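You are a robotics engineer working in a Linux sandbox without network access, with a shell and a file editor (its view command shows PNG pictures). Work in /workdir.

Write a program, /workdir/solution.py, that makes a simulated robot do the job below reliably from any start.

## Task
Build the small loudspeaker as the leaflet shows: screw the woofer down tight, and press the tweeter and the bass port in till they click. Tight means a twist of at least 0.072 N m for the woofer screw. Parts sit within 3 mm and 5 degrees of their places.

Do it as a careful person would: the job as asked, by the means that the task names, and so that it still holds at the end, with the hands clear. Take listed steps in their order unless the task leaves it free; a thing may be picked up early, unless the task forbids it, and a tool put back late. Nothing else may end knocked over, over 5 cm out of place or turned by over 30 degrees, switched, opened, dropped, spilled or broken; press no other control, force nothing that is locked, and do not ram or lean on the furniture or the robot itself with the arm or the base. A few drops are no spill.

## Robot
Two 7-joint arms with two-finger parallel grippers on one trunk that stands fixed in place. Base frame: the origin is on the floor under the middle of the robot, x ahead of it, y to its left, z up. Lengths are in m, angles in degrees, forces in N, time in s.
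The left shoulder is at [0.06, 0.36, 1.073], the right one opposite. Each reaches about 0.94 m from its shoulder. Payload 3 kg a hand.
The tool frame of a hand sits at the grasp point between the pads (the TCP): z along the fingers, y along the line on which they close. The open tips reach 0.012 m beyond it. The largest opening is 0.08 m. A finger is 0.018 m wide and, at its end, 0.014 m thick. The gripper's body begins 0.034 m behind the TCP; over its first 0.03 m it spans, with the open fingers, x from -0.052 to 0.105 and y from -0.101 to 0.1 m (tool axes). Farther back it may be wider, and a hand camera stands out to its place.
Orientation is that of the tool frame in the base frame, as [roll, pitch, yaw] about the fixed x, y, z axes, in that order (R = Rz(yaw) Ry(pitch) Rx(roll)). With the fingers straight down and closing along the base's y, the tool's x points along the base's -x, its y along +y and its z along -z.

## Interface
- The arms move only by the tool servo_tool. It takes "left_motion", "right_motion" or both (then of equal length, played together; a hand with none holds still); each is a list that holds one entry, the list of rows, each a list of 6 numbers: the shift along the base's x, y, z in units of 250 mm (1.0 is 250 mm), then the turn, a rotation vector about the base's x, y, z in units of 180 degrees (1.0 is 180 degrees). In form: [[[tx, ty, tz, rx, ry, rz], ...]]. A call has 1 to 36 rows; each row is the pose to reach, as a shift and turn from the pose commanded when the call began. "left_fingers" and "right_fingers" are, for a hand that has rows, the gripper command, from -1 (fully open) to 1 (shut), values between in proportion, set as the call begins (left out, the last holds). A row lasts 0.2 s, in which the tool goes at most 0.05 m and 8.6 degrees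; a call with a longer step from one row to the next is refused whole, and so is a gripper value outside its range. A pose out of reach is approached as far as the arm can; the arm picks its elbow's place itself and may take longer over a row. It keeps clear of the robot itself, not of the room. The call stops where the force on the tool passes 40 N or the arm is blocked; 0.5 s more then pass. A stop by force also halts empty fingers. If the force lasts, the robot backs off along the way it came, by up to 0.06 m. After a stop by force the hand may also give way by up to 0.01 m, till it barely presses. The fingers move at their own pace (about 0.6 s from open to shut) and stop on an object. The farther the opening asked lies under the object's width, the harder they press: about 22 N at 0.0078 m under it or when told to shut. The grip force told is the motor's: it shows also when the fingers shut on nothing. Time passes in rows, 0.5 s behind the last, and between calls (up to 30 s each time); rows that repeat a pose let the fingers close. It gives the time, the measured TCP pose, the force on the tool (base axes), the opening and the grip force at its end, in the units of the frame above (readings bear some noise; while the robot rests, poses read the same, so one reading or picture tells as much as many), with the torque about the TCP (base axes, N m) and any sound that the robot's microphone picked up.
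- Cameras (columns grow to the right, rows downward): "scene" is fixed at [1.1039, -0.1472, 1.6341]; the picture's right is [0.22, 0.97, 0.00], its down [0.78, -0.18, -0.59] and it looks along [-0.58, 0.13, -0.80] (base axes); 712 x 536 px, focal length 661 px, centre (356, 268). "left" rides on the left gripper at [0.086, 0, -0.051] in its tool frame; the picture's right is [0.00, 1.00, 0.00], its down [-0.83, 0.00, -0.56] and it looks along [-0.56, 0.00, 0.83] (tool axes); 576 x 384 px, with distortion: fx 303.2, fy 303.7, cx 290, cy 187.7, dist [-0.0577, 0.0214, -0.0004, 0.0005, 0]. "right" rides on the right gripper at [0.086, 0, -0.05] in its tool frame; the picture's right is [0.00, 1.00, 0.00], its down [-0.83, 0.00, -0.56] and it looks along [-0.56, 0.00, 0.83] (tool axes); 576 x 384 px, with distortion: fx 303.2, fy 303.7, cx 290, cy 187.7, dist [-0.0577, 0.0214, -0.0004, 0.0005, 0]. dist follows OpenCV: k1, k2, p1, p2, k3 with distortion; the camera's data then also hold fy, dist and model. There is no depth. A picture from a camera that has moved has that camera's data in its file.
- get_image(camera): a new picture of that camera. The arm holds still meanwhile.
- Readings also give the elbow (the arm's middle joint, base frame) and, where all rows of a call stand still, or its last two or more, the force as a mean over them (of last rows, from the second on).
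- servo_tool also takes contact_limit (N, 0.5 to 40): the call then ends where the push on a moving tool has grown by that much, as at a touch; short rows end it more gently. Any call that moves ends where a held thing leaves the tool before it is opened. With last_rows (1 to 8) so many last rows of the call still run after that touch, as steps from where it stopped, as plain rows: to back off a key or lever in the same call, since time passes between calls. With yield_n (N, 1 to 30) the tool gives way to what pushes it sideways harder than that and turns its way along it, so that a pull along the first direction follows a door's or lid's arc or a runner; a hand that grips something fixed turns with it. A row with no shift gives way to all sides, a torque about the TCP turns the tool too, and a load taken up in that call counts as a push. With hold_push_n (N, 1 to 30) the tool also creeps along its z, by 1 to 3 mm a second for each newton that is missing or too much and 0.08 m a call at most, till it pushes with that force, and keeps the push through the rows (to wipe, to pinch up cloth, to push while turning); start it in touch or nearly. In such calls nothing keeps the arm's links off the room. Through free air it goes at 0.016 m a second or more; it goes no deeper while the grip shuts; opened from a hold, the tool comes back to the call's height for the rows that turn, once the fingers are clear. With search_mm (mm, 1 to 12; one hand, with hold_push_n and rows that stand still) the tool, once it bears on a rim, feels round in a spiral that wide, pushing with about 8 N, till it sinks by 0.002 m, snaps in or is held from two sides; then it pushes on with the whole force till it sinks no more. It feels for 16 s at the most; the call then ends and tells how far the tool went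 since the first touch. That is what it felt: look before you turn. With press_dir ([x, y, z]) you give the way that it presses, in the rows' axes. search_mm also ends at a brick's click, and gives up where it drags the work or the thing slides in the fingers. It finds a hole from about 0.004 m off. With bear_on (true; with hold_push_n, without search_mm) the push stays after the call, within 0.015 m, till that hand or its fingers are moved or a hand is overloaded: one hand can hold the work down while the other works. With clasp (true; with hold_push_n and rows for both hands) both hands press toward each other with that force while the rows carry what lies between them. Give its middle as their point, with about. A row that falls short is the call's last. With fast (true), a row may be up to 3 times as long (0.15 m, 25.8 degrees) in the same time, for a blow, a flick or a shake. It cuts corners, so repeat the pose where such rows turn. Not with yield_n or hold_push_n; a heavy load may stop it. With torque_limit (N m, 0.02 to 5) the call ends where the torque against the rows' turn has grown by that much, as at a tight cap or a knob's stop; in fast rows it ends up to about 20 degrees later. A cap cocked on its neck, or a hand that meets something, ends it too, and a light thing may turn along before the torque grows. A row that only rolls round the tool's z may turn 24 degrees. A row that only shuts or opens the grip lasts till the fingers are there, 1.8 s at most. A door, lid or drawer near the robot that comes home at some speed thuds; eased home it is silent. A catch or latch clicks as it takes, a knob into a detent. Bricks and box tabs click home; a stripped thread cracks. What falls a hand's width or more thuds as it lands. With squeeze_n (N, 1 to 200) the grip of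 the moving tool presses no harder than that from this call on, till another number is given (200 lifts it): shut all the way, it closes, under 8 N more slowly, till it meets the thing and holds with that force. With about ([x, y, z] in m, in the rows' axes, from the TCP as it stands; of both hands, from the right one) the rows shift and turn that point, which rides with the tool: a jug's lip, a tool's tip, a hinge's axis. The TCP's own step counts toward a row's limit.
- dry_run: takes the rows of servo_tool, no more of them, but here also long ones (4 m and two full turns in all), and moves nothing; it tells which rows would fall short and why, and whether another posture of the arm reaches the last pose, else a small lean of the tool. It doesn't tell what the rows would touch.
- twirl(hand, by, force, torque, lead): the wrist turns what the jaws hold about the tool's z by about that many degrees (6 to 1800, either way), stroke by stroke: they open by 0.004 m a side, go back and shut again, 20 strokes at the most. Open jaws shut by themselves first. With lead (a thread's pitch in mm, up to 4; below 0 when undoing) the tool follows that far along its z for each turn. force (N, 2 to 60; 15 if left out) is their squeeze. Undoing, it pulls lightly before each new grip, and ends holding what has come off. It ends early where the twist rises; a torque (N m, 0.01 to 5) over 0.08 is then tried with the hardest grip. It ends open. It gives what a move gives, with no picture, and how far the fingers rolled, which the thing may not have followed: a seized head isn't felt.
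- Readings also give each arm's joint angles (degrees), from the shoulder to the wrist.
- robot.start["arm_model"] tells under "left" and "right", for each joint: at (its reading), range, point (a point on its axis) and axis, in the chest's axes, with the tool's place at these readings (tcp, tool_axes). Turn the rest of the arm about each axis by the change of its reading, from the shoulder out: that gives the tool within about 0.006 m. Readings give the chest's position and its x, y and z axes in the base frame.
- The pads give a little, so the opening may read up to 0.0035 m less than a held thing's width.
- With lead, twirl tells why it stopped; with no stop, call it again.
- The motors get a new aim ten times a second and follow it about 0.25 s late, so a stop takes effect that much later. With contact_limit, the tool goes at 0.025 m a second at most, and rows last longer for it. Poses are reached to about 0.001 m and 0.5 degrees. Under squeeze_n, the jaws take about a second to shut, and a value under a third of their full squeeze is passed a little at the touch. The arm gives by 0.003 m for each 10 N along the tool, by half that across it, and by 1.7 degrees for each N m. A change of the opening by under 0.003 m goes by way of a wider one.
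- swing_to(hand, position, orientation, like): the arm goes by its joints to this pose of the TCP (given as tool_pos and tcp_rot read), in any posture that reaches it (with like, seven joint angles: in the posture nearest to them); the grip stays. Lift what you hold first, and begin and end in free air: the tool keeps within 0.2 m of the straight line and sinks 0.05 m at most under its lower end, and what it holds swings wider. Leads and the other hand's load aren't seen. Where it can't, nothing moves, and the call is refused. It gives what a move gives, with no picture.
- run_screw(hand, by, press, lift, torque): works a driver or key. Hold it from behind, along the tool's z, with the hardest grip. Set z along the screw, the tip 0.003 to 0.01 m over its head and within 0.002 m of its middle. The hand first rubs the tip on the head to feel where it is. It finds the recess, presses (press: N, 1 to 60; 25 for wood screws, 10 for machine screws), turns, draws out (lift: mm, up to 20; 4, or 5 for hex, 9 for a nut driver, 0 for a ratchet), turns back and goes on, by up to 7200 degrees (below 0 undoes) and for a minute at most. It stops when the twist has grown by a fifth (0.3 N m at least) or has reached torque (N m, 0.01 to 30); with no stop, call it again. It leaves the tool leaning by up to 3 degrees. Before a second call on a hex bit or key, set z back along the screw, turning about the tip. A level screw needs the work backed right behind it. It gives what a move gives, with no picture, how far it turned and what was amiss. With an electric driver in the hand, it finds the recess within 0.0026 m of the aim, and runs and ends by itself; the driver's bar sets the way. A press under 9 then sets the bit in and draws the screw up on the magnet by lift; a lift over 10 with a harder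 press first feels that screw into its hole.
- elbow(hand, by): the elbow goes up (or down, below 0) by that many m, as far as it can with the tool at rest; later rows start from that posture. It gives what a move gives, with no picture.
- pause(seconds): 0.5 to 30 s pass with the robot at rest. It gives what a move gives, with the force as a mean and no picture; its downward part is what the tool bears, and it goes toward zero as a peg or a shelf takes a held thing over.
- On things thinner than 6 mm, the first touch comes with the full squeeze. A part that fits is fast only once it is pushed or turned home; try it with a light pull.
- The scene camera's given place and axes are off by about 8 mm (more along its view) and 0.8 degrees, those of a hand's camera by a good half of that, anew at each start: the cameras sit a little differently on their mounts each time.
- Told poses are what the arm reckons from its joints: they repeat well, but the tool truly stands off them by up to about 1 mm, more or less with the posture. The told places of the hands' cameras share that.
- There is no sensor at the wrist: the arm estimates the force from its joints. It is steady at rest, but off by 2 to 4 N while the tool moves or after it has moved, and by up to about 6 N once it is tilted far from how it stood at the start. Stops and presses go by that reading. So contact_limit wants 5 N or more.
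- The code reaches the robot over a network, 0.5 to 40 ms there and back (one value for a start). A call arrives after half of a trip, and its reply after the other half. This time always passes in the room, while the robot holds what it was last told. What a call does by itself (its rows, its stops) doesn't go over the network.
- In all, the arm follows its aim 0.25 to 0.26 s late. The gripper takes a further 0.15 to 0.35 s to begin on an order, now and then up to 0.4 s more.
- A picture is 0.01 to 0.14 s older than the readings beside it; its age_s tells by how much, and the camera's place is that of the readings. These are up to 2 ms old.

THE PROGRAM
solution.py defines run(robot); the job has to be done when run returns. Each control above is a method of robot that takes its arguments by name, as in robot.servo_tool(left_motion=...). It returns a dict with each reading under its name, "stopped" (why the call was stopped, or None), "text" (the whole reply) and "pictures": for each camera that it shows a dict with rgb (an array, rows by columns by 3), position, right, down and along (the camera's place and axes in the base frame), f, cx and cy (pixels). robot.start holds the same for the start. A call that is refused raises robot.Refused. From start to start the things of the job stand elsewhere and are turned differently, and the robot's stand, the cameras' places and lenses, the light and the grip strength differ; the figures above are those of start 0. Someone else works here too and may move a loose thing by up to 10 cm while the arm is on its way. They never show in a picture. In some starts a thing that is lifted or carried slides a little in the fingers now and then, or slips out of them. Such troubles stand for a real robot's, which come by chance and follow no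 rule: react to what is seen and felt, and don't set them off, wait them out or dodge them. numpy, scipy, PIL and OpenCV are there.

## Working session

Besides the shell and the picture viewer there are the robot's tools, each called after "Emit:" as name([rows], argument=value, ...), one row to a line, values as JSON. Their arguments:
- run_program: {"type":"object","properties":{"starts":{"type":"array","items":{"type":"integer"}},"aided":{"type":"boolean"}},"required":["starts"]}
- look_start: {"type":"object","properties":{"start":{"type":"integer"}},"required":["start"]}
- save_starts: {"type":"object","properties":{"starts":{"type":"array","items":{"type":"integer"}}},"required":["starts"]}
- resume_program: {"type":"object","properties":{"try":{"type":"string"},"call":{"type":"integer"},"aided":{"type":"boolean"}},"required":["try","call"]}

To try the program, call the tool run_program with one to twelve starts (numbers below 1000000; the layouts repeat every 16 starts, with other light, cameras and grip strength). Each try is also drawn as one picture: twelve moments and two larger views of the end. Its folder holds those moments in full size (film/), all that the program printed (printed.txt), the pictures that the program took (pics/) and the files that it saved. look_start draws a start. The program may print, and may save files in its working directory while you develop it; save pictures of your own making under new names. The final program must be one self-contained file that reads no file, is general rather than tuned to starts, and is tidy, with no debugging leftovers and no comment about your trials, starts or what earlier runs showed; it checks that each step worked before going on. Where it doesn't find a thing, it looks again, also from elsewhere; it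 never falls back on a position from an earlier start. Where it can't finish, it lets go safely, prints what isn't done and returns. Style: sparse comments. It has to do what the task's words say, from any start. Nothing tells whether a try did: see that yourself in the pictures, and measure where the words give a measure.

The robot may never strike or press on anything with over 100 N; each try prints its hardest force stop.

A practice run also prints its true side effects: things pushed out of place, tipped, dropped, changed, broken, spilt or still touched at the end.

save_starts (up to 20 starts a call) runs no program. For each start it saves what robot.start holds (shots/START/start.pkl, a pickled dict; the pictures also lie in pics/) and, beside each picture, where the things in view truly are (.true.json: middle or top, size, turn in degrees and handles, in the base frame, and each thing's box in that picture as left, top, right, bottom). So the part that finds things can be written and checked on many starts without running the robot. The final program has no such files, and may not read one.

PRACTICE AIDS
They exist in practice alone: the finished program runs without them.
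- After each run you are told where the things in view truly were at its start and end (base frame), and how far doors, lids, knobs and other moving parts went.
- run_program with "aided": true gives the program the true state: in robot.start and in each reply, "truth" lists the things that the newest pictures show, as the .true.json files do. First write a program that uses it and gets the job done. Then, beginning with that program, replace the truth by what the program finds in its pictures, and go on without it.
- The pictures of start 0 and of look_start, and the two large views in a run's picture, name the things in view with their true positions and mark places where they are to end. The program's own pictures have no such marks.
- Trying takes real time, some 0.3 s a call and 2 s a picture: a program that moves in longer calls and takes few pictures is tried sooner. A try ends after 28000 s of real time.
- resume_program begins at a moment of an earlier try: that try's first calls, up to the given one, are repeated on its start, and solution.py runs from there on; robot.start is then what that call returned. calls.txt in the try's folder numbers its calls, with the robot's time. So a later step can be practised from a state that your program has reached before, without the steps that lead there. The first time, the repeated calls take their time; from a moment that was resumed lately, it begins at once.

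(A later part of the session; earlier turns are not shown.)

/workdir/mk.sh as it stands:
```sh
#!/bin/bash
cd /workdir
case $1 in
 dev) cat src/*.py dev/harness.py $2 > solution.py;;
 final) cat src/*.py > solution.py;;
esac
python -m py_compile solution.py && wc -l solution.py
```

```bash
cd /workdir && cat src/d1_looks.py src/d2_fitting.py src/d3_search.py
```

```text
# ---------------------------------------------------------------- what things look like

# Brightness and warmth (red less blue); metal may show as anything.
PAINTS = {'grey': (0.55, 0.05), 'black': (0.1, 0.0), 'hole': (0.1, 0.0), 'beige': (1.0, 0.15), 'yellow': (0.55, 0.75),
          'wood': (0.66, 0.44), 'walnut': (0.32, 0.25), 'red': (0.3, 0.5), 'metal': (0.6, 0.0), 'finger': (0.0, 0.0)}
COLOURS = np.array(list(PAINTS.values()))
GREY, METAL, FINGER = (list(PAINTS).index(name) for name in ('grey', 'metal', 'finger'))


def lathe(paint, *profile, at=(0, 0)):
    """The bands of a turned shape, from (radius, height) pairs in mm."""
    return [(paint, (*at, r0, z0, r1, z1 + 0.01 * (z0 == z1))) for (r0, z0), (r1, z1) in zip(profile, profile[1:])]


def bores(wall, floor, across, low, high, places):
    """Holes through a brick; one without a floor is open below."""
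    return [face for at in places for face in lathe(wall, (across / 2, high), (across / 2, low), at=at)
            + (lathe(floor, (across / 2, low), (0, low), at=at) if floor else [])]


def brick(paint, *size, at=(0, 0)):
    return [(paint, box(*size, at))]


class Look:
    """A thing's painted faces and the edges that they may show."""

    def __init__(self, spacing, *groups):
        faces = sorted(sum(groups, []), key=lambda face: isinstance(face[1], Solid))
        self.paints = np.array([list(PAINTS).index(paint) for paint, _ in faces])
        self.bands = np.array([shape for _, shape in faces if not isinstance(shape, Solid)]).reshape(-1, 6) * MM
        bricks = [shape for _, shape in faces if isinstance(shape, Solid)]
        self.middles = np.array([shape.middle for shape in bricks]).reshape(-1, 3)
        self.halves = np.array([shape.half for shape in bricks]).reshape(-1, 3)
        self.holes = self.bands[(self.bands[:, 2] == self.bands[:, 4]) & (self.bands[:, 3] > self.bands[:, 5]), :3]
        self.spacing = spacing * MM
        edges = []
        for x, y, r, z in np.unique(np.vstack([self.bands[:, :4], self.bands[:, [0, 1, 4, 5]]]), axis=0):
            if r:
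                angles = np.linspace(0, 2 * np.pi, max(12, int(2 * np.pi * r / self.spacing)), endpoint=False)
                c, s = np.cos(angles), np.sin(angles)
                edges.append(np.c_[x + r * c, y + r * s, z + 0 * c, -s, c, 0 * c])
        for middle, half in zip(self.middles, self.halves):
            edges += [self.line(middle + a * half, middle + b * half)
                      for a, b in itertools.combinations(CORNERS, 2) if a @ b == 1]
        edges = np.vstack(edges)
        self.edges = edges[np.sort(np.unique(edges[:, :3].round(4), axis=0, return_index=True)[1])]
        low, high = self.edges[:, :3].min(0), self.edges[:, :3].max(0)
        self.centre, self.radius = (low + high) / 2, length(high - low) / 2

    def line(self, a, b):
        count = int(length(b - a) / self.spacing) + 1
        points = a + np.outer(np.arange(count) + 0.5, b - a) / count
        return np.c_[points, np.tile((b - a) / length(b - a), (count, 1))]

    def contours(self, eye):
        """Points and directions of the edges, with the limbs of the round faces as seen from eye."""
        edges = [self.edges]
        for x, y, r0, z0, r1, z1 in self.bands[np.abs(self.bands[:, 5] - self.bands[:, 3]) > 1.5 * MM]:
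            share = (r0 + (r1 - r0) * (eye[2] - z0) / (z1 - z0)) / np.hypot(eye[0] - x, eye[1] - y)
            for side in (-1, 1) if abs(share) < 1 else ():
                angle = np.arctan2(eye[1] - y, eye[0] - x) + side * np.arccos(share)
                edges.append(self.line(*(np.array([x + r * np.cos(angle), y + r * np.sin(angle), z])
                                         for r, z in ((r0, z0), (r1, z1)))))
        return np.hsplit(np.vstack(edges), 2)

    def cast(self, eye, rays):
        """How far along each ray the first face lies, and which one it is."""
        x, y, r0, z0, r1, z1 = self.bands.T
        dx, dy, dz = rays.T[..., None]
        slope = (r1 - r0) / (z1 - z0)
        r = r0 + slope * (eye[2] - z0)
        a = dx ** 2 + dy ** 2 - (slope * dz) ** 2
        b = (eye[0] - x) * dx + (eye[1] - y) * dy - r * slope * dz
        with np.errstate(all='ignore'):
            root = np.sqrt(b * b - a * ((eye[0] - x) ** 2 + (eye[1] - y) ** 2 - r * r))
            both = np.array([root - b, -root - b]) / a
            z = eye[2] + both * dz
            bands = np.where((both > 0) & ((z - z0) * (z - z1) <= 0), both, np.inf).min(0)
            middle, half = (self.middles - eye) / rays[:, None], np.abs(self.halves / rays[:, None])
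            enter, leave = (middle - half).max(2), (middle + half).min(2)
        solid = (enter < leave) & (enter > 0)
        for x, y, r in self.holes:
            solid &= np.hypot(eye[0] + enter * dx - x, eye[1] + enter * dy - y) > r
        depths = np.c_[bands, np.where(solid, enter, np.inf)]
        return depths.min(1), depths.argmin(1)


SQUARE = grid((-1, 1), (-1, 1))
LOOKS = {
    'cabinet': Look(3, brick('walnut', 110, 200, 0, 88), brick('grey', 110, 200, 88, 99.99),
                    brick('beige', 110, 200, 99.99, 100), bores('grey', 'hole', 52.2, 88, 100, [(0, 0)]),
                    bores('grey', 'hole', 30.3, 88, 100, [(0, 67.5)]), bores('grey', 'hole', 26.3, 88, 100, [(0, -67.5)]),
                    bores('hole', 'hole', 5, 88, 100, SQUARE * 31)),
    'woofer': Look(2.5, lathe('grey', (0, 0), (22, 0), (22, 16)), lathe('black', (22, 16), (25, 34)),
                   brick('black', 74, 74, 34, 37), bores('black', None, 6, 34, 37, SQUARE * 31),
                   lathe('black', (29, 37), (29, 45), (26.5, 46.5), (22.5, 44)), lathe('yellow', (22.5, 44), (8, 37.8)),
                   lathe('black', (8, 37.8), (6.5, 40.2), (3.5, 42), (0, 42.7))),
    'tweeter': Look(2, lathe('grey', (0, 0), (14.8, 0), (14.8, 15.2)),
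                    lathe('black', (14.8, 15.2), (21, 15.2), (21, 25), (19.7, 25.7), (10, 19.4)),
                    lathe('grey', (10, 19.4), (7.8, 22.5), (4, 24.5), (0, 25.3))),
    'port': Look(2, lathe('black', (0, 0), (12.6, 0), (12.6, 60.2), (17.9, 60.2), (17.9, 65), (0, 65))),
    'screw': Look(0.8, lathe('metal', (0, 0), (2.4, 0), (2.4, 16), (4.25, 16), (4.25, 19.1), (3.6, 20), (2.6, 20), (0, 18))),
    'driver': Look(2.5, lathe('metal', (0, 0), (2.9, 5), (2.9, 92.5)), lathe('black', (2.9, 92.5), (14, 92.5), (14, 115.5)),
                   brick('yellow', 41.6, 31, 115.5, 217.5), brick('yellow', 31, 41.6, 115.5, 217.5),
                   *[lathe('yellow', (0, 116), (5.3, 116), (5.3, 217), (0, 217), at=at) for at in SQUARE * 15.5],
                   brick('black', 41.62, 26.4, 125.4, 190.3), brick('red', 7.5, 18, 99.3, 107.3, at=(0, -22))),
    'stand': Look(3, brick('wood', 105, 70, 0, 70), bores('hole', 'hole', 10, 60, 70, [(0, 0)])),
    'block': Look(3, brick('wood', 144, 36, 0, 24), bores('hole', 'hole', 4.7, 14, 24, grid((-54, -18, 18, 54), (0,)))),
    'hand driver': Look(3, lathe('yellow', (0, 0), (9, 1), (14, 8), (16, 18)),
                        lathe('black', (16, 18), (16, 45), (11, 78)), lathe('yellow', (11, 78), (12, 98), (3, 103)),
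                        lathe('metal', (2.5, 103), (2.5, 195), (0, 204))),
    'rack': Look(4, brick('wood', 116, 208, 0, 27)),
    'leaflet': Look(6, brick('beige', 426, 308, 0, 2, at=(0, 158))),
    'finger': Look(9, brick('finger', 20, 16, -10, 13, at=(0, 7.5)), brick('finger', 23, 26, -45, -6, at=(0, 18))),
}


def centre(thing):
    return thing.world(LOOKS[thing.kind].centre)


# ---------------------------------------------------------------- fitting models to pictures

REACH = np.arange(-12, 13)
SURE, LIKELY = 0.45, 0.28


class View:
    """A picture of a hand's camera; mount is the shared estimate of how that camera sits off its told place."""

    def __init__(self, picture, mount, fingers):
        self.mount, self.fingers = mount, fingers
        self.told = np.array(picture['position'], float)
        self.told_axes = Rotation.from_matrix(np.array([picture[key] for key in ('right', 'down', 'along')]).T)
        self.focal = np.array([picture['f'], picture.get('fy', picture['f'])])
        self.middle = np.array([picture['cx'], picture['cy']])
        self.lens = picture.get('dist', np.zeros(5))
        self.rgb = cv2.GaussianBlur(picture['rgb'].astype(np.float32), (0, 0), 0.7)
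        self.grey = self.rgb.mean(2)
        self.size = np.array(self.grey.shape[::-1])
        self.level = cv2.GaussianBlur(self.grey, (0, 0), 4) + 10
        self.slopes = np.dstack([cv2.Scharr(channel, -1, *way) / 32 for way in ((1, 0), (0, 1))
                                 for channel in (self.grey, self.rgb[..., 0] - self.rgb[..., 2])])
        speck = cv2.cornerMinEigenVal(np.log(self.grey + 10), 5)
        warmth = (self.rgb[..., 0] - self.rgb[..., 2]) / (self.grey + 20)
        self.tones = np.dstack([np.log(self.grey + 10), warmth, np.sqrt(speck.clip(0))])
        self.settle()

    def settle(self):
        self.eye = self.told + self.told_axes.apply(self.mount[:3])
        self.axes = (self.told_axes * Rotation.from_rotvec(self.mount[3:])).as_matrix()

    def pixels(self, points):
        x, y, z = np.moveaxis((points - self.eye) @ self.axes, -1, 0)
        x, y = x / z.clip(MM), y / z.clip(MM)
        r = np.minimum(x * x + y * y, 4)
        k1, k2, p1, p2, k3 = self.lens
        scale = 1 + r * (k1 + r * (k2 + r * k3)) + 2 * p1 * y + 2 * p2 * x
        return np.stack([x * scale + p2 * r, y * scale + p1 * r], -1) * self.focal + self.middle

    def shows(self, pixels, margin=3):
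        return ((pixels > margin) & (pixels < self.size - 1 - margin)).all(-1)

    def mask(self, things):
        """Nil where the things or the fingers show, one elsewhere."""
        mask = np.ones(self.grey.shape, np.float32)
        for thing in things + self.fingers:
            for solid in SOLIDS[thing.kind]:
                points = thing.world(solid.surface())
                points = points[((points - self.eye) @ self.axes)[:, 2] > 0.25 * length(points - self.eye)]
                if len(points):
                    cv2.fillConvexPoly(mask, cv2.convexHull(np.int32(self.pixels(points).round())), 0)
        return cv2.erode(mask, np.ones((7, 7)))

    def cast(self, things, rays):
        """Depth, paint and a number for the face that each ray meets first."""
        depths, paints, faces = np.full(len(rays), np.inf), np.full(len(rays), GREY), np.full(len(rays), -1)
        for number, thing in enumerate(things + self.fingers):
            look = LOOKS[thing.kind]
            to = centre(thing) - self.eye
            near = np.flatnonzero(to @ to - (rays @ to) ** 2 < look.radius ** 2)
            if len(near):
                depth, face = look.cast((self.eye - thing.p) @ thing.R, rays[near] @ thing.R)
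                first = depth < depths[near]
                near, face = near[first], face[first]
                depths[near], paints[near], faces[near] = depth[first], look.paints[face], face + 100 * number
        return depths, paints, faces


def sample(image, pixels):
    return cv2.remap(image, pixels.astype(np.float32), None, cv2.INTER_LINEAR)


class Edges:
    """The edges that a thing should show in a view, among other things."""

    def __init__(self, view, thing, others, every=1):
        points, ways = LOOKS[thing.kind].contours((view.eye - thing.p) @ thing.R)
        points, ways = thing.world(points[::every]), ways[::every] @ thing.R.T
        keep = view.shows(view.pixels(points))
        points, ways = points[keep], ways[keep]
        far = length(points - view.eye)
        rays = (points - view.eye) / far[:, None]
        aside = np.cross(ways, rays)
        aside /= length(aside)[:, None]
        depths, paints, faces = (part.reshape(2, -1) for part in view.cast(
            [thing, *others], np.vstack([rays - 4e-4 * aside, rays + 4e-4 * aside])))
        metal = (paints == METAL).any(0)
        contrast = (COLOURS[paints[1]] - COLOURS[paints[0]]) * [1, 1.5]
        keep = (np.where(metal, faces[0] != faces[1], length(contrast) > 0.2) & (paints != FINGER).all(0)
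                & (np.abs(depths.min(0) - far) < 4 * MM))
        self.view, self.points, self.metal = view, points[keep], metal[keep]
        self.contrast = contrast[keep] / length(contrast[keep])[:, None].clip(1e-9)
        self.at = view.pixels(self.points)
        self.rates = (view.pixels(self.points[:, None] + 1e-5 * np.eye(3)) - self.at[:, None]) / 1e-5
        across = np.einsum('nk,nkj->nj', ways[keep], self.rates)[:, ::-1] * [1, -1]
        sign = np.sign(np.einsum('nk,nkj,nj->n', aside[keep], self.rates, across))
        self.across = across * (sign / length(across))[:, None]

    def __len__(self):
        return len(self.points)

    def answers(self, pixels):
        """How clearly the picture shows each edge at some pixels (edges, pixels, 2)."""
        slopes = sample(self.view.slopes, pixels) / sample(self.view.level, self.at[:, None]).clip(10)[..., None]
        u, v = self.across.T[..., None, None].astype(np.float32)
        across, along = slopes[..., :2] * u + slopes[..., 2:] * v, slopes[..., :2] * v - slopes[..., 2:] * u
        contrast = np.where(self.metal[:, None], [1, 0], self.contrast)[:, None]
        across, along = (across * contrast).sum(2), (along * contrast).sum(2)
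        return np.where(self.metal[:, None], np.abs(across), across) - 0.7 * np.abs(along)

    def peaks(self):
        """Where (px) and how clearly the picture has edges like these nearby."""
        answers = self.answers(self.at[:, None] + REACH[:, None] * self.across[:, None])
        before, at, after = answers[:, :-2], answers[:, 1:-1], answers[:, 2:]
        peak = (at > before) & (at >= after)
        return REACH[1:-1] + peak * 0.5 * (after - before) / (2 * at - before - after).clip(1e-9), peak * clearness(at)

    def pulls(self, p, R):
        """Pixels that the edges move for a shift along and a turn about the axes of a frame, and for a swelling."""
        pull = np.einsum('nkj,nj->nk', self.rates, self.across)
        return np.c_[pull @ R, np.cross(self.points - p, pull) @ R, ((self.points - p) * pull).sum(1)]


def clearness(answers):
    square = answers.clip(0) ** 2
    return square / (square + 0.04 ** 2)


def settle(pulls, offsets, strengths, spread, start, widths):
    """The change that best lays edges on their peaks, given its expected spread round start; and each edge's match."""
    change = np.zeros(len(spread))
    scaled = pulls * spread
    for width in widths:
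        shares = strengths * np.exp(-0.5 * ((offsets - (pulls @ change)[:, None]) / width) ** 2)
        shares /= shares.sum(1, keepdims=True) + 0.1
        weights = 0.2 / max(width, 1) ** 2
        change = start + spread * np.linalg.solve(
            scaled.T @ (scaled * shares.sum(1)[:, None]) * weights + np.eye(len(spread)),
            scaled.T @ (shares * (offsets - (pulls @ start)[:, None])).sum(1) * weights)
    return change, (strengths * np.exp(-0.5 * (offsets - (pulls @ change)[:, None]) ** 2)).max(1)


def nudged(thing, change, p, R):
    spin = Rotation.from_rotvec(R @ change[3:]).as_matrix()
    return Thing(thing.kind, p + R @ change[:3] + spin @ (thing.p - p), spin @ thing.R)


def spread_of(*mm_and_degrees):
    return np.array(mm_and_degrees) * np.repeat([MM, np.pi / 180], 3)


def refine(thing, views, others, spread, frame=None, width=3):
    """The pose near a thing's that fits the views best, and the share of its edges that show there.

    Its size is left a little free, since the model's own errors would else be taken for distance."""
    look = LOOKS[thing.kind]
    p, R = frame or (centre(thing), np.eye(3))
    total = np.zeros(6)
    for widths in (np.geomspace(width, 1.2, 8), np.geomspace(1.5, 0.8, 4)):
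        edges = [each for each in (Edges(view, nudged(thing, total, p, R), others) for view in views) if len(each)]
        if not edges:
            return 0.0, thing
        offsets, strengths = np.concatenate([each.peaks() for each in edges], 1)
        change, match = settle(np.vstack([each.pulls(p + R @ total[:3], R) for each in edges]), offsets, strengths,
                               np.r_[spread, 0.4 * MM / look.radius], np.r_[-total, 0], widths)
        total += change[:6]
    return match.sum() / (len(match) + 10), nudged(thing, total, p, R)


def slide(thing, views, others, changes, frame=None, every=1):
    """The best of some small changes of a thing's pose, and the share of its edges that show there."""
    p, R = frame or (thing.p, np.eye(3))
    total, count = np.zeros(len(changes)), 10
    for view in views:
        edges = Edges(view, thing, others, every)
        if len(edges):
            moves = np.concatenate([np.tile(R.T, (len(edges), 1, 1)), np.cross(R.T, (edges.points - p)[:, None])], 1)
            total += clearness(edges.answers(edges.at[:, None] + changes @ (moves @ edges.rates))).sum(0)
            count += len(edges)
    return total.max() / count, nudged(thing, changes[total.argmax()], p, R)


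def changes_of(x=(0,), y=(0,), z=(0,), roll=(0,), pitch=(0,)):
    return spread_of(1, 1, 1, 1, 1, 1) * grid(x, y, z, roll, pitch, (0,))


def span(reach, step=1.0):
    return np.arange(-round(reach / step), round(reach / step) + 1) * step


def best(fits, margin=0.0):
    """The best of some (share, thing) pairs; the first has a lead."""
    fits = list(fits)
    return fits[np.argmax([share + margin * (i == 0) for i, (share, _) in enumerate(fits)])]


def track(thing, views, others, spread, changes, frame=None):
    """Fits a thing where it is expected, or after one of the changes if that is clearly better."""
    starts = thing, slide(thing, views, others, changes, frame, 1 + len(LOOKS[thing.kind].edges) // 300)[1]
    return best([refine(start, views, others, spread, frame) for start in starts], 0.06)


def fit_mount(mount, cabinet, views, others, reach):
    """Fits a camera's mount to its views of the cabinet, which may be off by reach (mm)."""
    spread = np.r_[spread_of(20, 20, 0, 0, 0, 5), spread_of(4, 4, 8, 0.5, 0.5, 0.5)]
    start = np.r_[np.zeros(6), -mount]
    shifts = changes_of(span(reach, reach / 4), span(reach, reach / 4), span(reach, reach / 2))
    rows, misses = [np.eye(12)], [np.zeros(12)]
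    for view in views:
        view.settle()
        seen = slide(cabinet, [view], others, shifts, every=3)[1]
        share, seen = refine(seen, [view], others, spread_of(5, 5, 5, 0.5, 0.5, 2))
        if share > SURE:
            edges = Edges(view, seen, others)
            miss = ((edges.at - view.pixels(cabinet.world((edges.points - seen.p) @ seen.R))) * edges.across).sum(1)
            pulls = np.c_[edges.pulls(cabinet.p, np.eye(3))[:, :6], -edges.pulls(view.eye, view.axes)[:, :6]]
            rows.append(0.15 * pulls * spread)
            misses.append(0.15 * (miss - pulls @ start))
    mount += (start + spread * np.linalg.lstsq(np.vstack(rows), np.concatenate(misses), rcond=None)[0])[6:]
    for view in views:
        view.settle()


# ---------------------------------------------------------------- searching the table

CELL = 2 * MM
FIELD = np.stack(np.meshgrid(np.arange(0.24, 1.06, CELL), np.arange(-0.3, 0.6, CELL), indexing='ij'), -1)
TONES = np.c_[np.log(COLOURS[:, 0] + 0.05), 2 * COLOURS[:, 1] / (COLOURS[:, 0] + 0.1)]


@dataclass
class Rest:
    """A way to lie still: the height (mm) that shows best from above, the turn after which it looks the same,
    its tilt and its spin about its own axis."""
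    height: float
    period: float = 360
    tilt: float = 0
    spin: float = 0


RESTS = {
    'cabinet': [Rest(100, 180)], 'leaflet': [Rest(0, 360, 60, 90)], 'stand': [Rest(70, 180)], 'rack': [Rest(27, 180)],
    'block': [Rest(24, 180), Rest(36, 180, 90, 90)], 'hand driver': [Rest(22, 360, 90)],
    'driver': [Rest(42, 360, 90, spin) for spin in (0, 180, -90)],
    'woofer': [Rest(38, 90), Rest(35, 360, 66), Rest(14, 90, 180)],
    'port': [Rest(60, 1), Rest(22, 360, 85), Rest(30, 1, 180)],
    'tweeter': [Rest(22, 1), Rest(24, 360, 68), Rest(14, 1, 180)],
    'screw': [Rest(18, 1), Rest(4, 360, 83), Rest(4, 1, 180)],
}


def level_at(height):
    return np.insert(FIELD, 2, height, axis=2)


def overhead(views, masks, height):
    """The views' mean tones on a level plane, against the table's and without what the masks hide; and where seen."""
    points = level_at(height)
    total, count = 0, 0
    for view, mask in zip(views, masks):
        pixels = view.pixels(points)
        free = sample(mask, pixels)[..., None] * view.shows(pixels)[..., None]
        total, count = total + free * sample(view.tones, pixels), count + free
    tones = (total / count.clip(0.5))[count[..., 0] >= count.max() / 3]
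    table = np.median(tones[tones[:, 1] <= np.percentile(tones[:, 1], 30)], 0)
    return np.float32((total - table * count) / (count + 0.3)), count[..., 0] > 0.5


def table_top(views, things):
    """Two opposite corners of the table, as far as it shows bare."""
    picture, seen = overhead(views, [view.mask(things) for view in views], TABLE)
    bright, warm, speck = np.moveaxis(picture, -1, 0)
    bare = seen & (np.abs(bright) < 0.3) & (np.abs(warm) < 0.04) & (speck < 0.003)
    points = FIELD[cv2.morphologyEx(np.uint8(bare), cv2.MORPH_OPEN, np.ones((7, 7))) > 0]
    if len(points) < 3000:
        raise Trouble('the table is not in sight')
    return np.percentile(points, [0.1, 99.9], axis=0)


def contrasts(tones):
    return np.tanh((tones - cv2.GaussianBlur(tones, (0, 0), 4)) * np.float32([5, 8]))


def from_above(thing, height):
    """Contrasts of a thing seen from above, round its centre, as far as they lie near a height."""
    look = LOOKS[thing.kind]
    steps = span(look.radius + 6 * CELL, CELL)
    eye = centre(thing) + UP * 5
    depths, faces = look.cast((eye - thing.p) @ thing.R, (grid(steps, steps, (-5,)) + 1e-7) @ thing.R)
    hit = np.isfinite(depths).reshape(len(steps), -1)
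    tones = (TONES[look.paints[faces]] - TONES[GREY]).reshape(*hit.shape, 2) * hit[..., None]
    sharp = np.abs(eye[2] - 5 * depths - height).reshape(hit.shape) < 0.04
    return contrasts(np.float32(tones)) * cv2.dilate(np.uint8(sharp), np.ones((11, 11)))[..., None]


def summits(score, count):
    tops = np.argwhere((score >= cv2.dilate(score, np.ones((13, 13)))) & (score > 0))
    return [tuple(top) for top in tops[np.argsort(-score[tuple(tops.T)])[:count]]]


def seeds(kind, rest, views, masks, level, region, count):
    """Poses in a region of the field where it looks most like a thing at rest on a level."""
    model = Thing(kind, np.zeros(3), turn(0, rest.tilt) @ turn(rest.spin))
    model.p[2] = level - model.world(LOOKS[kind].edges[:, :3])[:, 2].min() * (kind != 'leaflet')
    template = from_above(model, level + rest.height * MM)
    picture = overhead(views, masks, level + rest.height * MM)[0]
    size = len(template)
    yaws = np.arange(0, rest.period, min(15, 900 / size))
    if kind == 'screw':
        scores = (cv2.GaussianBlur(picture[..., 2], (0, 0), 1) - 1.5 * cv2.GaussianBlur(picture[..., 2], (0, 0), 9))[None]
    else:
        picture = contrasts(picture[..., :2])
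        turned = [cv2.warpAffine(template, cv2.getRotationMatrix2D((size // 2,) * 2, yaw, 1), (size, size)) for yaw in yaws]
        scores = np.array([sum(cv2.filter2D(picture[..., i], -1, each[..., i], borderType=cv2.BORDER_CONSTANT)
                               for i in (0, 1)) for each in turned])
    for top in summits(scores.max(0) * region, count):
        R = turn(yaws[scores[:, top[0], top[1]].argmax()])
        yield model.carried(np.r_[FIELD[top], 0] - R @ centre(model) * [1, 1, 0], R)


def spun(thing, angle):
    return nudged(thing, spread_of(0, 0, 0, 0, 0, angle), centre(thing), np.eye(3))


def near(thing, views, others, reach, angles=(0,)):
    """The best fit within reach (mm) of a thing that rests, turned by one of the angles: (share, thing)."""
    steps = span(reach, max(1, reach / 10))
    every = 1 + len(LOOKS[thing.kind].edges) // 150
    thing = best(slide(spun(thing, angle), views, others, changes_of(steps, steps), every=every) for angle in angles)[1]
    fit = refine(thing, views, others, spread_of(3, 3, 0, 0, 0, 5))
    if thing.kind in GRIPS and not thing.upright:
        fit = best([fit, refine(fit[1], views, others, spread_of(3, 3, 3, 8, 8, 8), width=5)], 0.06)
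    return fit


def weighed(fit, views, known):
    """A fit counts less where little of the thing shows, and not at all inside another thing."""
    share, thing = fit
    seen = sum(len(Edges(view, thing, known)) for view in views)
    apart = clearance(as_balls(thing.surface()), known) > -(3.5 if thing.kind in GRIPS else 10) * MM
    return share * apart * seen / (seen + 50), thing


def search(kind, views, known, level, region, count=1):
    """Fits of a kind of thing, best first, of which so many are wanted; they may rest in any way."""
    masks = [view.mask([thing for thing in known if thing.bounds()[1][2] > level + MM]) for view in views]
    radius = LOOKS[kind].radius
    fits = []
    for rest in RESTS[kind]:
        angles = (-3, 0, 3) if rest.period > 1 else (0,)
        if rest.tilt and rest.period > 1 and radius < 0.06:
            angles = range(0, 360, 15)
        reach = 40 if kind == 'leaflet' else 10 if rest.tilt else 6
        fits += [weighed(near(seed, views, known, reach, angles), views, known)
                 for seed in seeds(kind, rest, views, masks, level, region, 2 + 3 * count)]
        fits.sort(key=lambda fit: -fit[0] - 0.05 * fit[1].upright)
        centres = [centre(thing) for _, thing in fits]
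        fits = [fit for i, fit in enumerate(fits) if all(length(centres[i] - other) > radius for other in centres[:i])]
        if sum(share > SURE - 0.1 * (kind == 'screw') for share, _ in fits) >= count:
            break
    return fits
```

```bash
cd /workdir && cat dev/tw.py dev/vis.py dev/f5.py; ls shots/5 shots/5/pics; ls runs | tail -3; ls runs/* | tail -30
```

```text
import sys,json,pickle,time,glob
import numpy as np
def load_src(*names):
    g={'__name__':'sol'}
    import types; m=types.ModuleType('sol'); sys.modules['sol']=m
    src=''.join(open(f).read() for f in sorted(glob.glob('/workdir/src/*.py')) if not names or f.split('/')[-1][0] in names)
    open('/tmp/sol_cat.py','w').write(src)
    exec(compile(src,'/tmp/sol_cat.py','exec'),m.__dict__); return m
def truth(s):
    seen={}
    for c in ['scene','left','right']:
        for t in json.load(open(f'/workdir/shots/{s}/pics/000_{c}.true.json'))['things']:
            seen[(t['name'],tuple(t['centre']))]=t
    return list(seen.values())
SH={5:.1,6:.1,7:.05,10:.1,13:.1}
KIND={'loudspeaker cabinet':'cabinet','woofer':'woofer','tweeter':'tweeter','bass port':'port','woofer screw':'screw','yellow screwdriver block':'stand','woofer screw block':'block','cross screwdriver':'hand driver','loudspeaker leaflet':'leaflet','electric cross screwdriver':'driver'}
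def world(S,s):
    sh=SH.get(s%16,0); W=[]
    for t in truth(s%16):
        k=KIND.get(t['name'])
        if not k: continue
        p=np.array([*t['centre'][:2],0.73]); R=S.turn(t['yaw'])
        if k=='driver': p[2]=0.736
        if k=='hand driver': p=p-R[:,0]*0.048
        if k=='leaflet':
            W.append(S.Thing('wall',p+[0,0.15,0])); p=p-R[:,1]*0.0965; R=R@S.turn(0,0,60)
        W.append(S.Thing(k,p,R))
    have={t.kind for t in W}
    if 'stand' not in have:
        d=[t for t in W if t.kind=='driver']
        if not d: d=[S.Thing('driver',np.array([.75,.11+sh,.736]))]; W+=d
        W.append(S.Thing('stand',d[0].p*[1,1,0]+[0,0,.73],d[0].R))
    if 'block' not in have: W.append(S.Thing('block',np.array([.715,-.027+sh,.73])))
    if 'hand driver' not in have: W.append(S.Thing('hand driver',np.array([.692,-.1+sh,.73])))
    W+=[S.Thing('rack',np.array([.933,-.012+sh,.73])),S.Thing('table',np.array([1.025,0,.73]))]
    return W

def topview(S,W,name):
    import cv2
    im=np.full((520,640,3),255,np.uint8); f=lambda p:np.int32(np.c_[(p[:,0]-.3)*900,(.36-p[:,1])*900])
    for t in W:
        if t.kind in('table','wall'): continue
        for sol in S.SOLIDS[t.kind]:
            P=t.world(sol.surface()); P=P[P[:,2]>.729]
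            cv2.polylines(im,[cv2.convexHull(f(P))],True,(0,0,255) if t.kind=='screw' else (0,0,0),1)
        cv2.putText(im,t.kind[:4],tuple(map(int,f(t.p[None])[0])),0,.4,(200,0,0),1)
    cv2.putText(im,name,(10,20),0,.7,(0,0,0),2); return im
import sys; sys.path.insert(0,'/workdir/dev')
from tw import *; import cv2,os; from pv import tile
S=load_src()
np.set_printoptions(precision=2,suppress=True,linewidth=170)
MID={'cabinet':.05,'woofer':.023,'tweeter':.0125,'port':.0325,'screw':.01,'stand':.035,'block':.012,'hand driver':.015,'leaflet':.133,'driver':.153,'rack':.013}
KIND['valve rack']='rack'
def pk(run,n): return pickle.load(open('/workdir/runs/%s/p%03d.pkl'%(run,n),'rb'))
def count(run): return len(glob.glob('/workdir/runs/%s/p*.pkl'%run))
def tool(d):
    L=d['last']; s=d['side']; return np.array(L[s+'_tool_pos']),S.Rotation.from_euler('xyz',L[s+'_tcp_rot'],degrees=True).as_matrix(),L[s+'_grip_width']
def view(d,mounts):
    p,R,w=tool(d)
    F=[S.Thing('finger',p+R[:,1]*s*w/2,R*[s,s,1]) for s in(-1,1)]
    return S.View(d['pic'],mounts[d['side']],F)
def true_things(d):
    out=[]
    for t in d['last']['truth']:
        k=KIND.get(t['name'])
        if not k: continue
        p=np.array(t['centre'])-S.UP*MID[k]; R=S.turn(t['yaw'])
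        if abs(p[2]-.73)<.0011: p[2]=.73
        if k=='driver':
            sh=[x for x in d['last']['truth'] if x['name'].endswith('shaft')]
            if sh: p=np.array(sh[0]['pivot'])
        if k=='hand driver': p=p-R[:,0]*0.102+S.UP*.0155; R=R@S.turn(0,90)
        if k=='leaflet': p=p-R[:,1]*0.0965; R=R@S.turn(0,0,60)
        th=S.Thing(k,p,R); th.true_tilt=t.get('tilt',0); out.append(th)
    return out
def overlay(v,things,sel=None,k=2,crop=None,gain=1,raw=None):
    im=cv2.resize(np.clip((v.rgb if raw is None else raw)[...,::-1]*gain,0,255).astype(np.uint8),None,fx=k,fy=k,interpolation=cv2.INTER_CUBIC); A=[]
    for t in sel or things:
        e=S.Edges(v,t,[o for o in things if o is not t])
        if not len(e): continue
        o,s=e.peaks(); m=(s*np.exp(-.5*o**2)).max(1); A.append(e.at)
        for u,x in zip(e.at,m): cv2.circle(im,tuple(int(c) for c in np.round((u+.5)*k-.5)),1 if k>1.5 else 0,(0,255,0) if x>.4 else (0,0,255),-1)
    if crop:
        A=A or [v.pixels(sel[0].p[None])]
        A=np.vstack(A); c=((A.min(0)+A.max(0))/2*k).astype(int); im=cv2.copyMakeBorder(im,crop,crop,crop,crop,0); im=im[c[1]+crop//2:c[1]+crop*3//2,c[0]+crop//2:c[0]+crop*3//2]
    return np.ascontiguousarray(im[::-1,::-1])
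import fake; from fake import *
fake.N=N=5; fake.W=W=world2(N); r=Fake(N); j=r.job=S.Job(r)
j.look_round(); j.mapped=True
t=max(j.bench.all('screw'),key=lambda t:t.p[0]); things=j.bench.obstacles(t); arm=j.arms[1]; j.park(arm)
G=S.grid((5.5,8),range(0,360,5),range(-50,56,5),range(-32,33,8)); P=np.c_[np.tile(t.world([0,0,.018]),(len(G),1)),G[:,1:]]; poses=S.shifted(P,-S.axes(P)[:,:,2]*G[:,:1]/1000)
B=S.hand_balls(.019)
for name,rack in (('box',S.SOLIDS['rack']),('valves',[S.box(118,210,0,28)]+[S.replace(S.box(48,48,28,140,(x,y)),round=True) for x in(-36,36) for y in(-80,0,80)])):
  S.SOLIDS['rack']=rack
  gap=np.concatenate([np.minimum(S.clearance(S.posed(B,c),things,.012),S.clearance(S.posed(B,c),[j.bench.table])+.0025) for c in np.array_split(poses,120)])
  ok=np.flatnonzero(gap>.003); print(name,len(ok))
  for q3 in (0,-25,25,-45,45):
    q0=arm.chain.solve(arm.pose[None],np.radians([-q3*.0,20 if q3 else -10,q3,110,0,80,0]),arm.pose)[0][0]
    own=arm.unwound(poses[ok]); q,reach=arm.chain.solve(own,q0,arm.pose); ag=S.clearance(arm.chain.balls(q),things+[j.bench.table],.03)
    good=np.flatnonzero(reach&(ag>.002)); print(' q3',q3,np.degrees(q0).round(),len(good))
    for i in good[np.argsort(-np.minimum(gap[ok[good]],ag[good]))][:3]: print('     ',own[i,3:].round(),'gap',round(gap[ok[i]]*1000,1),round(ag[i]*1000),np.degrees(q[i]).round())
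shots/5:
pics
start.pkl

shots/5/pics:
000_left.json
000_left.png
000_left.true.json
000_right.json
000_right.png
000_right.true.json
000_scene.json
000_scene.png
000_scene.true.json
035_start30
035_start31
035_start37
p036.pkl
p037.pkl
p038.pkl
p039.pkl
p040.pkl
p041.pkl
p042.pkl
p043.pkl
p044.pkl
p045.pkl
p046.pkl
p047.pkl
p048.pkl
p049.pkl
p050.pkl
p051.pkl
p052.pkl
p053.pkl
p054.pkl
p055.pkl
p056.pkl
p057.pkl
p058.pkl
p059.pkl
p060.pkl
p061.pkl
p062.pkl
pics
printed.txt
solution.py
```

```bash
cd /workdir && cat /tmp/stop1.py; ./mk.sh dev /tmp/stop1.py
```

```text
STOP_AFTER=1
1844 solution.py
```

Emit:
run_program(starts=[1], aided=true)

```text
start 1: the program ran to its end; ended at 592 s after 352 calls; force stops 1, the hardest at 40 N; side effects: none; picture: runs/036_start1/film.png
truly, at the start (base frame, m): loudspeaker cabinet middle [0.555, -0.012, 0.78], turned 0.0 degrees; woofer middle [0.42, 0.03, 0.753], turned -175.0 degrees; woofer screw middle [0.341, -0.01, 0.74], turned -177.0 degrees; woofer screw middle [0.631, 0.127, 0.74], turned -6.0 degrees; woofer screw middle [0.843, -0.062, 0.74], turned 62.0 degrees; woofer screw middle [0.719, -0.137, 0.74], turned -67.0 degrees; tweeter middle [0.52, 0.165, 0.742], turned -166.0 degrees; bass port middle [0.384, -0.053, 0.762], turned -177.0 degrees; loudspeaker leaflet middle [0.633, 0.342, 0.863], turned 4.0 degrees; electric cross screwdriver middle [0.722, 0.127, 0.889], turned -9.0 degrees; way bar (green end pushed in: it drives in; red: o middle [0.721, 0.123, 0.838], slid to 0.005 (shut -0.005, open 0.005); electric cross screwdriver shaft middle [0.722, 0.128, 0.785], turned to -0.0 degrees (shut 0.0, open 360.0); yellow screwdriver block middle [0.722, 0.128, 0.765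], turned -9.0 degrees; cross screwdriver middle [0.74, -0.1, 0.745], turned 0.0 degrees; woofer screw block middle [0.715, -0.027, 0.742], turned 0.0 degrees; driver valve middle [0.899, -0.092, 0.786], turned -115.0 degrees
truly, at the end (base frame, m): loudspeaker cabinet middle [0.555, -0.012, 0.78], turned 0.0 degrees; woofer middle [0.555, -0.012, 0.819], turned 180.0 degrees; woofer screw middle [0.524, 0.019, 0.827], turned 121.0 degrees; woofer screw middle [0.524, -0.043, 0.827], turned 53.0 degrees; woofer screw middle [0.586, 0.019, 0.827], turned 166.0 degrees; woofer screw middle [0.586, -0.043, 0.827], turned -158.0 degrees; tweeter middle [0.555, 0.055, 0.827], turned 179.0 degrees; bass port middle [0.555, -0.079, 0.803], turned 124.0 degrees
truly, parts that move: way bar (green end pushed in: it drives in; red: o slides from -5 (shut) to 5 (open) mm: 5 at the start, 5 to 5 on the way, 5 at the end; electric cross screwdriver shaft turns from 0 (shut) to 360 (open) degrees: -0 at the start, -9950.4 to -0 on the way, -9950.4 at the end
  call 258 run_down<drive ['stopped in row 30 (left hand): the force on the tool passed its limit at 40 N (the reading']
The loudspeaker is built.
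calls 352 t 592.3
```

```bash
cd /workdir && grep -E '^   #' runs/036_start1/log.txt | cut -c1-220
```

```text
   # search woofer 17 [(np.float64(0.86), [419.0, 29.0, 730.0], 0)]
   # search port 17 [(np.float64(0.78), [383.0, -53.0, 730.0], 0), (np.float64(0.16), [521.0, 136.0, 730.0], 0), (np.float64(0.07), [726.0, 181.0, 730.0], 0), (np.float64(0.06), [416.0, -17.0, 730.0], 0)]
   # search tweeter 17 [(np.float64(0.82), [519.0, 165.0, 730.0], 0), (np.float64(0.05), [467.0, 20.0, 730.0], 0), (np.float64(0.04), [428.0, 82.0, 730.0], 0)]
   # search screw 17 [(np.float64(0.5), [719.0, -138.0, 730.0], 0), (np.float64(0.45), [339.0, -11.0, 730.0], 0), (np.float64(0.42), [630.0, 127.0, 730.0], 0), (np.float64(0.4), [844.0, -63.0, 730.0], 0), (np.float64(0.2
   # map [('cabinet', [555.0, -13.0]), ('leaflet', [641.0, 246.0]), ('stand', [722.0, 128.0]), ('driver', [722.0, 127.0]), ('block', [715.0, -27.0]), ('rack', [936.0, -12.0]), ('hand driver', [637.0, -101.0]), ('wall', [
   # locate 0.76 woofer err [0.2 0.  0. ] yaw -0.1 tilt 0.0/0
   # gripped 0.71 woofer err [ 0.2  0.8 -0. ] yaw 0.3 tilt 0.2/0 hand [-5.   0.1  0.1]
   # place (0, np.float64(-1.3322676295501878e-15), np.float64(0.0))
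   # locate 0.64 cabinet err [0.2 0.3 0. ] yaw 0.0 tilt 0.0/0
   # held 0.78 woofer err [ 0.5  0.2 -0.4] yaw 0.5 tilt 0.3/0
   # locate 0.50 cabinet err [0.2 0.  0. ] yaw 0.0 tilt 0.0/0
   # in_seat 0.88 woofer err [ 0.4  0.4 -0.1] yaw -0.3 tilt 0.2/0 off [ 0.1  0.5 -0.1] -0.3
   # locate 0.45 screw err [0.4 0.4 0. ] yaw 67.0 tilt 0.0/0
   # gripped 0.55 screw err [ 0.7 -0.1 -0. ] yaw 67.1 tilt 1.5/2 hand [-89.8   4.9  -0.2]
   # place (0, np.float64(39.999999999999986), np.float64(0.002))
   # locate 0.56 cabinet err [0.3 0.2 0. ] yaw -0.1 tilt 0.0/0
   # held 0.67 screw err [ 0.9  0.  -0.3] yaw 66.8 tilt 0.8/1
   # locate 0.61 cabinet err [0.2 0.  0. ] yaw -0.1 tilt 0.0/0
   # in_seat 0.45 screw err [ 0.4  0.  -0.5] yaw 25.9 tilt 0.1/0 off [ 0.2  0.1 -0.5] -0.0
   # locate 0.37 screw err [0.2 0.3 0. ] yaw -3.0 tilt 0.0/0
   # gripped 0.42 screw err [-0.3  0.4  0. ] yaw -4.5 tilt 4.7/2 hand [90.   9.8  0.2]
   # place (0, np.float64(24.00000000000001), np.float64(0.002))
   # locate 0.78 cabinet err [ 0.2 -0.1  0. ] yaw -0.0 tilt 0.0/0
   # held 0.31 screw err [-1.2 -0.5  0.1] yaw -4.7 tilt 2.8/3
   # locate 0.80 cabinet err [ 0.3 -0.5  0. ] yaw -0.0 tilt 0.0/0
   # in_seat 0.40 screw err [ 0.9 -0.2 -0.2] yaw -30.0 tilt 0.1/0 off [ 0.5  0.2 -0.2] -0.0
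   # locate 0.51 screw err [0.3 0.  0. ] yaw -62.0 tilt 0.0/0
   # gripped 0.53 screw err [0.7 0.5 0.1] yaw -63.0 tilt 0.8/2 hand [  0.1 -19.7   0. ]
   # place (0, np.float64(-168.00000000000003), np.float64(0.002))
   # locate 0.70 cabinet err [0.3 0.2 0. ] yaw -0.1 tilt 0.0/0
   # held 0.36 screw err [-1.7  0.4 -0.6] yaw -62.8 tilt 3.0/2
   # locate 0.72 cabinet err [ 0.1  0.1 -0. ] yaw -0.1 tilt 0.0/0
   # in_seat 0.62 screw err [ 0.3  0.3 -0.3] yaw -75.1 tilt 0.3/0 off [ 0.2  0.3 -0.3] 0.0
   # locate 0.31 screw err [0.3 0.6 0. ] yaw 6.0 tilt 0.0/0
   # gripped 0.00 screw err [ 0.2  0.8 -0.1] yaw 6.0 tilt 0.0/4 hand [210.2   5.1  16.2]
   # place (0, np.float64(167.99999999999997), np.float64(0.004))
   # locate 0.68 cabinet err [ 0.5  0.3 -0. ] yaw -0.0 tilt 0.0/0
   # held 0.31 screw err [ 0.2 -1.3  0.9] yaw 4.8 tilt 0.9/7
   # locate 0.67 cabinet err [ 0.3  0.  -0. ] yaw -0.0 tilt 0.0/0
   # held 0.48 screw err [ 0.9 -1.7  0.8] yaw 2.3 tilt 7.7/14
   # locate 0.72 cabinet err [ 0.1  0.5 -0. ] yaw 0.0 tilt 0.0/0
   # held 0.47 screw err [ 0.3 -1.3  1. ] yaw 2.9 tilt 1.2/6
   # locate 0.72 cabinet err [ 0.3  0.3 -0. ] yaw -0.0 tilt 0.0/0
   # in_seat 0.30 screw err [ 0.2 -0.3  1.1] yaw 1.0 tilt 0.8/15 off [ 0.9 -1.5  1.1] 0.0
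   # locate 0.62 driver err [-0.7 -1.  -0. ] yaw -1.1 tilt 0.0/0
   # gripped 0.70 driver err [-1.  -1.1 -0. ] yaw -0.0 tilt 0.6/1 hand [-9.6 -0.1 -0.1]
   # place (0, np.float64(180.0), 0)
   # locate 0.79 cabinet err [-1.4 -1.4 -0. ] yaw 0.1 tilt 0.0/0
   # held 0.74 driver err [-1.2 -0.7 -0.7] yaw 0.3 tilt 0.1/1
   # run_down True sunk 7.9
   # place (0, np.float64(-180.00000000000003), 0)
   # locate 0.87 cabinet err [-0.6 -1.1 -0. ] yaw 0.0 tilt 0.0/0
   # held 0.71 driver err [-1.1 -0.3 -0.8] yaw 0.3 tilt 0.7/0
   # run_down True sunk 8.2
   # place (0, np.float64(-180.0), 0)
   # locate 0.76 cabinet err [-1.2 -1.3 -0. ] yaw 0.1 tilt 0.0/0
   # held 0.73 driver err [-0.8 -0.  -0.8] yaw 0.1 tilt 0.5/1
   # run_down True sunk 8.2
   # place (0, np.float64(-179.99999999999997), 0)
   # locate 0.87 cabinet err [-1.3 -1.5 -0. ] yaw 0.0 tilt 0.0/0
   # held 0.76 driver err [-0.5 -0.8 -0.4] yaw -0.4 tilt 0.2/0
   # run_down True sunk 8.3
   # place (0, np.float64(-0.5975943531304324), 0)
   # locate 0.79 stand err [-0.8 -0.9 -0. ] yaw -0.0 tilt 0.0/0
   # held 0.78 driver err [-0.5 -0.6 -0.3] yaw -0.2 tilt 0.2/0
   # locate 0.62 driver err [-1.1 -1.5 -0. ] yaw -0.9 tilt 0.0/1
   # in_seat 0.64 screw err [-1.3 -1.5 -0.5] yaw -53.0 tilt 0.2/0 off [-0.  -0.  -0.5] 0.0
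   # in_seat 0.43 screw err [-1.1 -1.2 -0.3] yaw 14.0 tilt 0.0/0 off [ 0.2  0.3 -0.3] -0.0
   # in_seat 0.50 screw err [-1.1 -1.3 -0.5] yaw 59.0 tilt 0.1/0 off [ 0.2  0.2 -0.5] 0.0
   # in_seat 0.56 screw err [-1.2 -1.7 -0.5] yaw -22.0 tilt 0.1/0 off [ 0.  -0.2 -0.5] -0.0
   # locate 0.62 tweeter err [-0.8 -0.8  0.5] yaw -14.0 tilt 0.0/0
   # gripped 0.75 tweeter err [-0.6 -1.1 -0.5] yaw -14.0 tilt 0.2/0 hand [-49.7   5.1  -0.1]
   # place (0, np.float64(-14.999999999999996), np.float64(0.004))
   # locate 0.64 cabinet err [-1.2 -1.  -0. ] yaw -0.1 tilt 0.0/0
   # held 0.74 tweeter err [-1.  -0.9 -0.4] yaw -13.9 tilt 0.2/0
   # locate 0.60 cabinet err [-1.1 -0.6 -0. ] yaw -0.1 tilt 0.0/0
   # in_seat 0.67 tweeter err [-1.  -0.3  0.3] yaw 0.9 tilt 0.3/0 off [-0.  -0.1 -0.2] 0.0
   # locate 0.72 cabinet err [-1.1 -0.5 -0. ] yaw 0.0 tilt 0.0/0
   # locate 0.73 port err [0.8 0.8 0.5] yaw -3.0 tilt 0.0/0
   # gripped 0.62 port err [ 0.9 -0.3 -0.5] yaw -3.4 tilt 0.9/1 hand [ 0.   5.  -0.2]
   # place (0, np.float64(-59.99999999999996), np.float64(0.01))
   # locate 0.79 cabinet err [ 0.2  0.4 -0. ] yaw -0.0 tilt 0.0/0
   # held 0.82 port err [ 0.1  0.9 -0.1] yaw -3.0 tilt 1.5/1
   # locate 0.54 cabinet err [ 0.1  0.  -0. ] yaw -0.1 tilt 0.0/0
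   # in_seat 0.82 port err [ 0.2 -0.1 -1.1] yaw 55.9 tilt 0.4/0 off [ 0.2  0.1 -0.6] 0.0
   # locate 0.72 cabinet err [ 0.4 -0.2 -0. ] yaw -0.2 tilt 0.0/0
```

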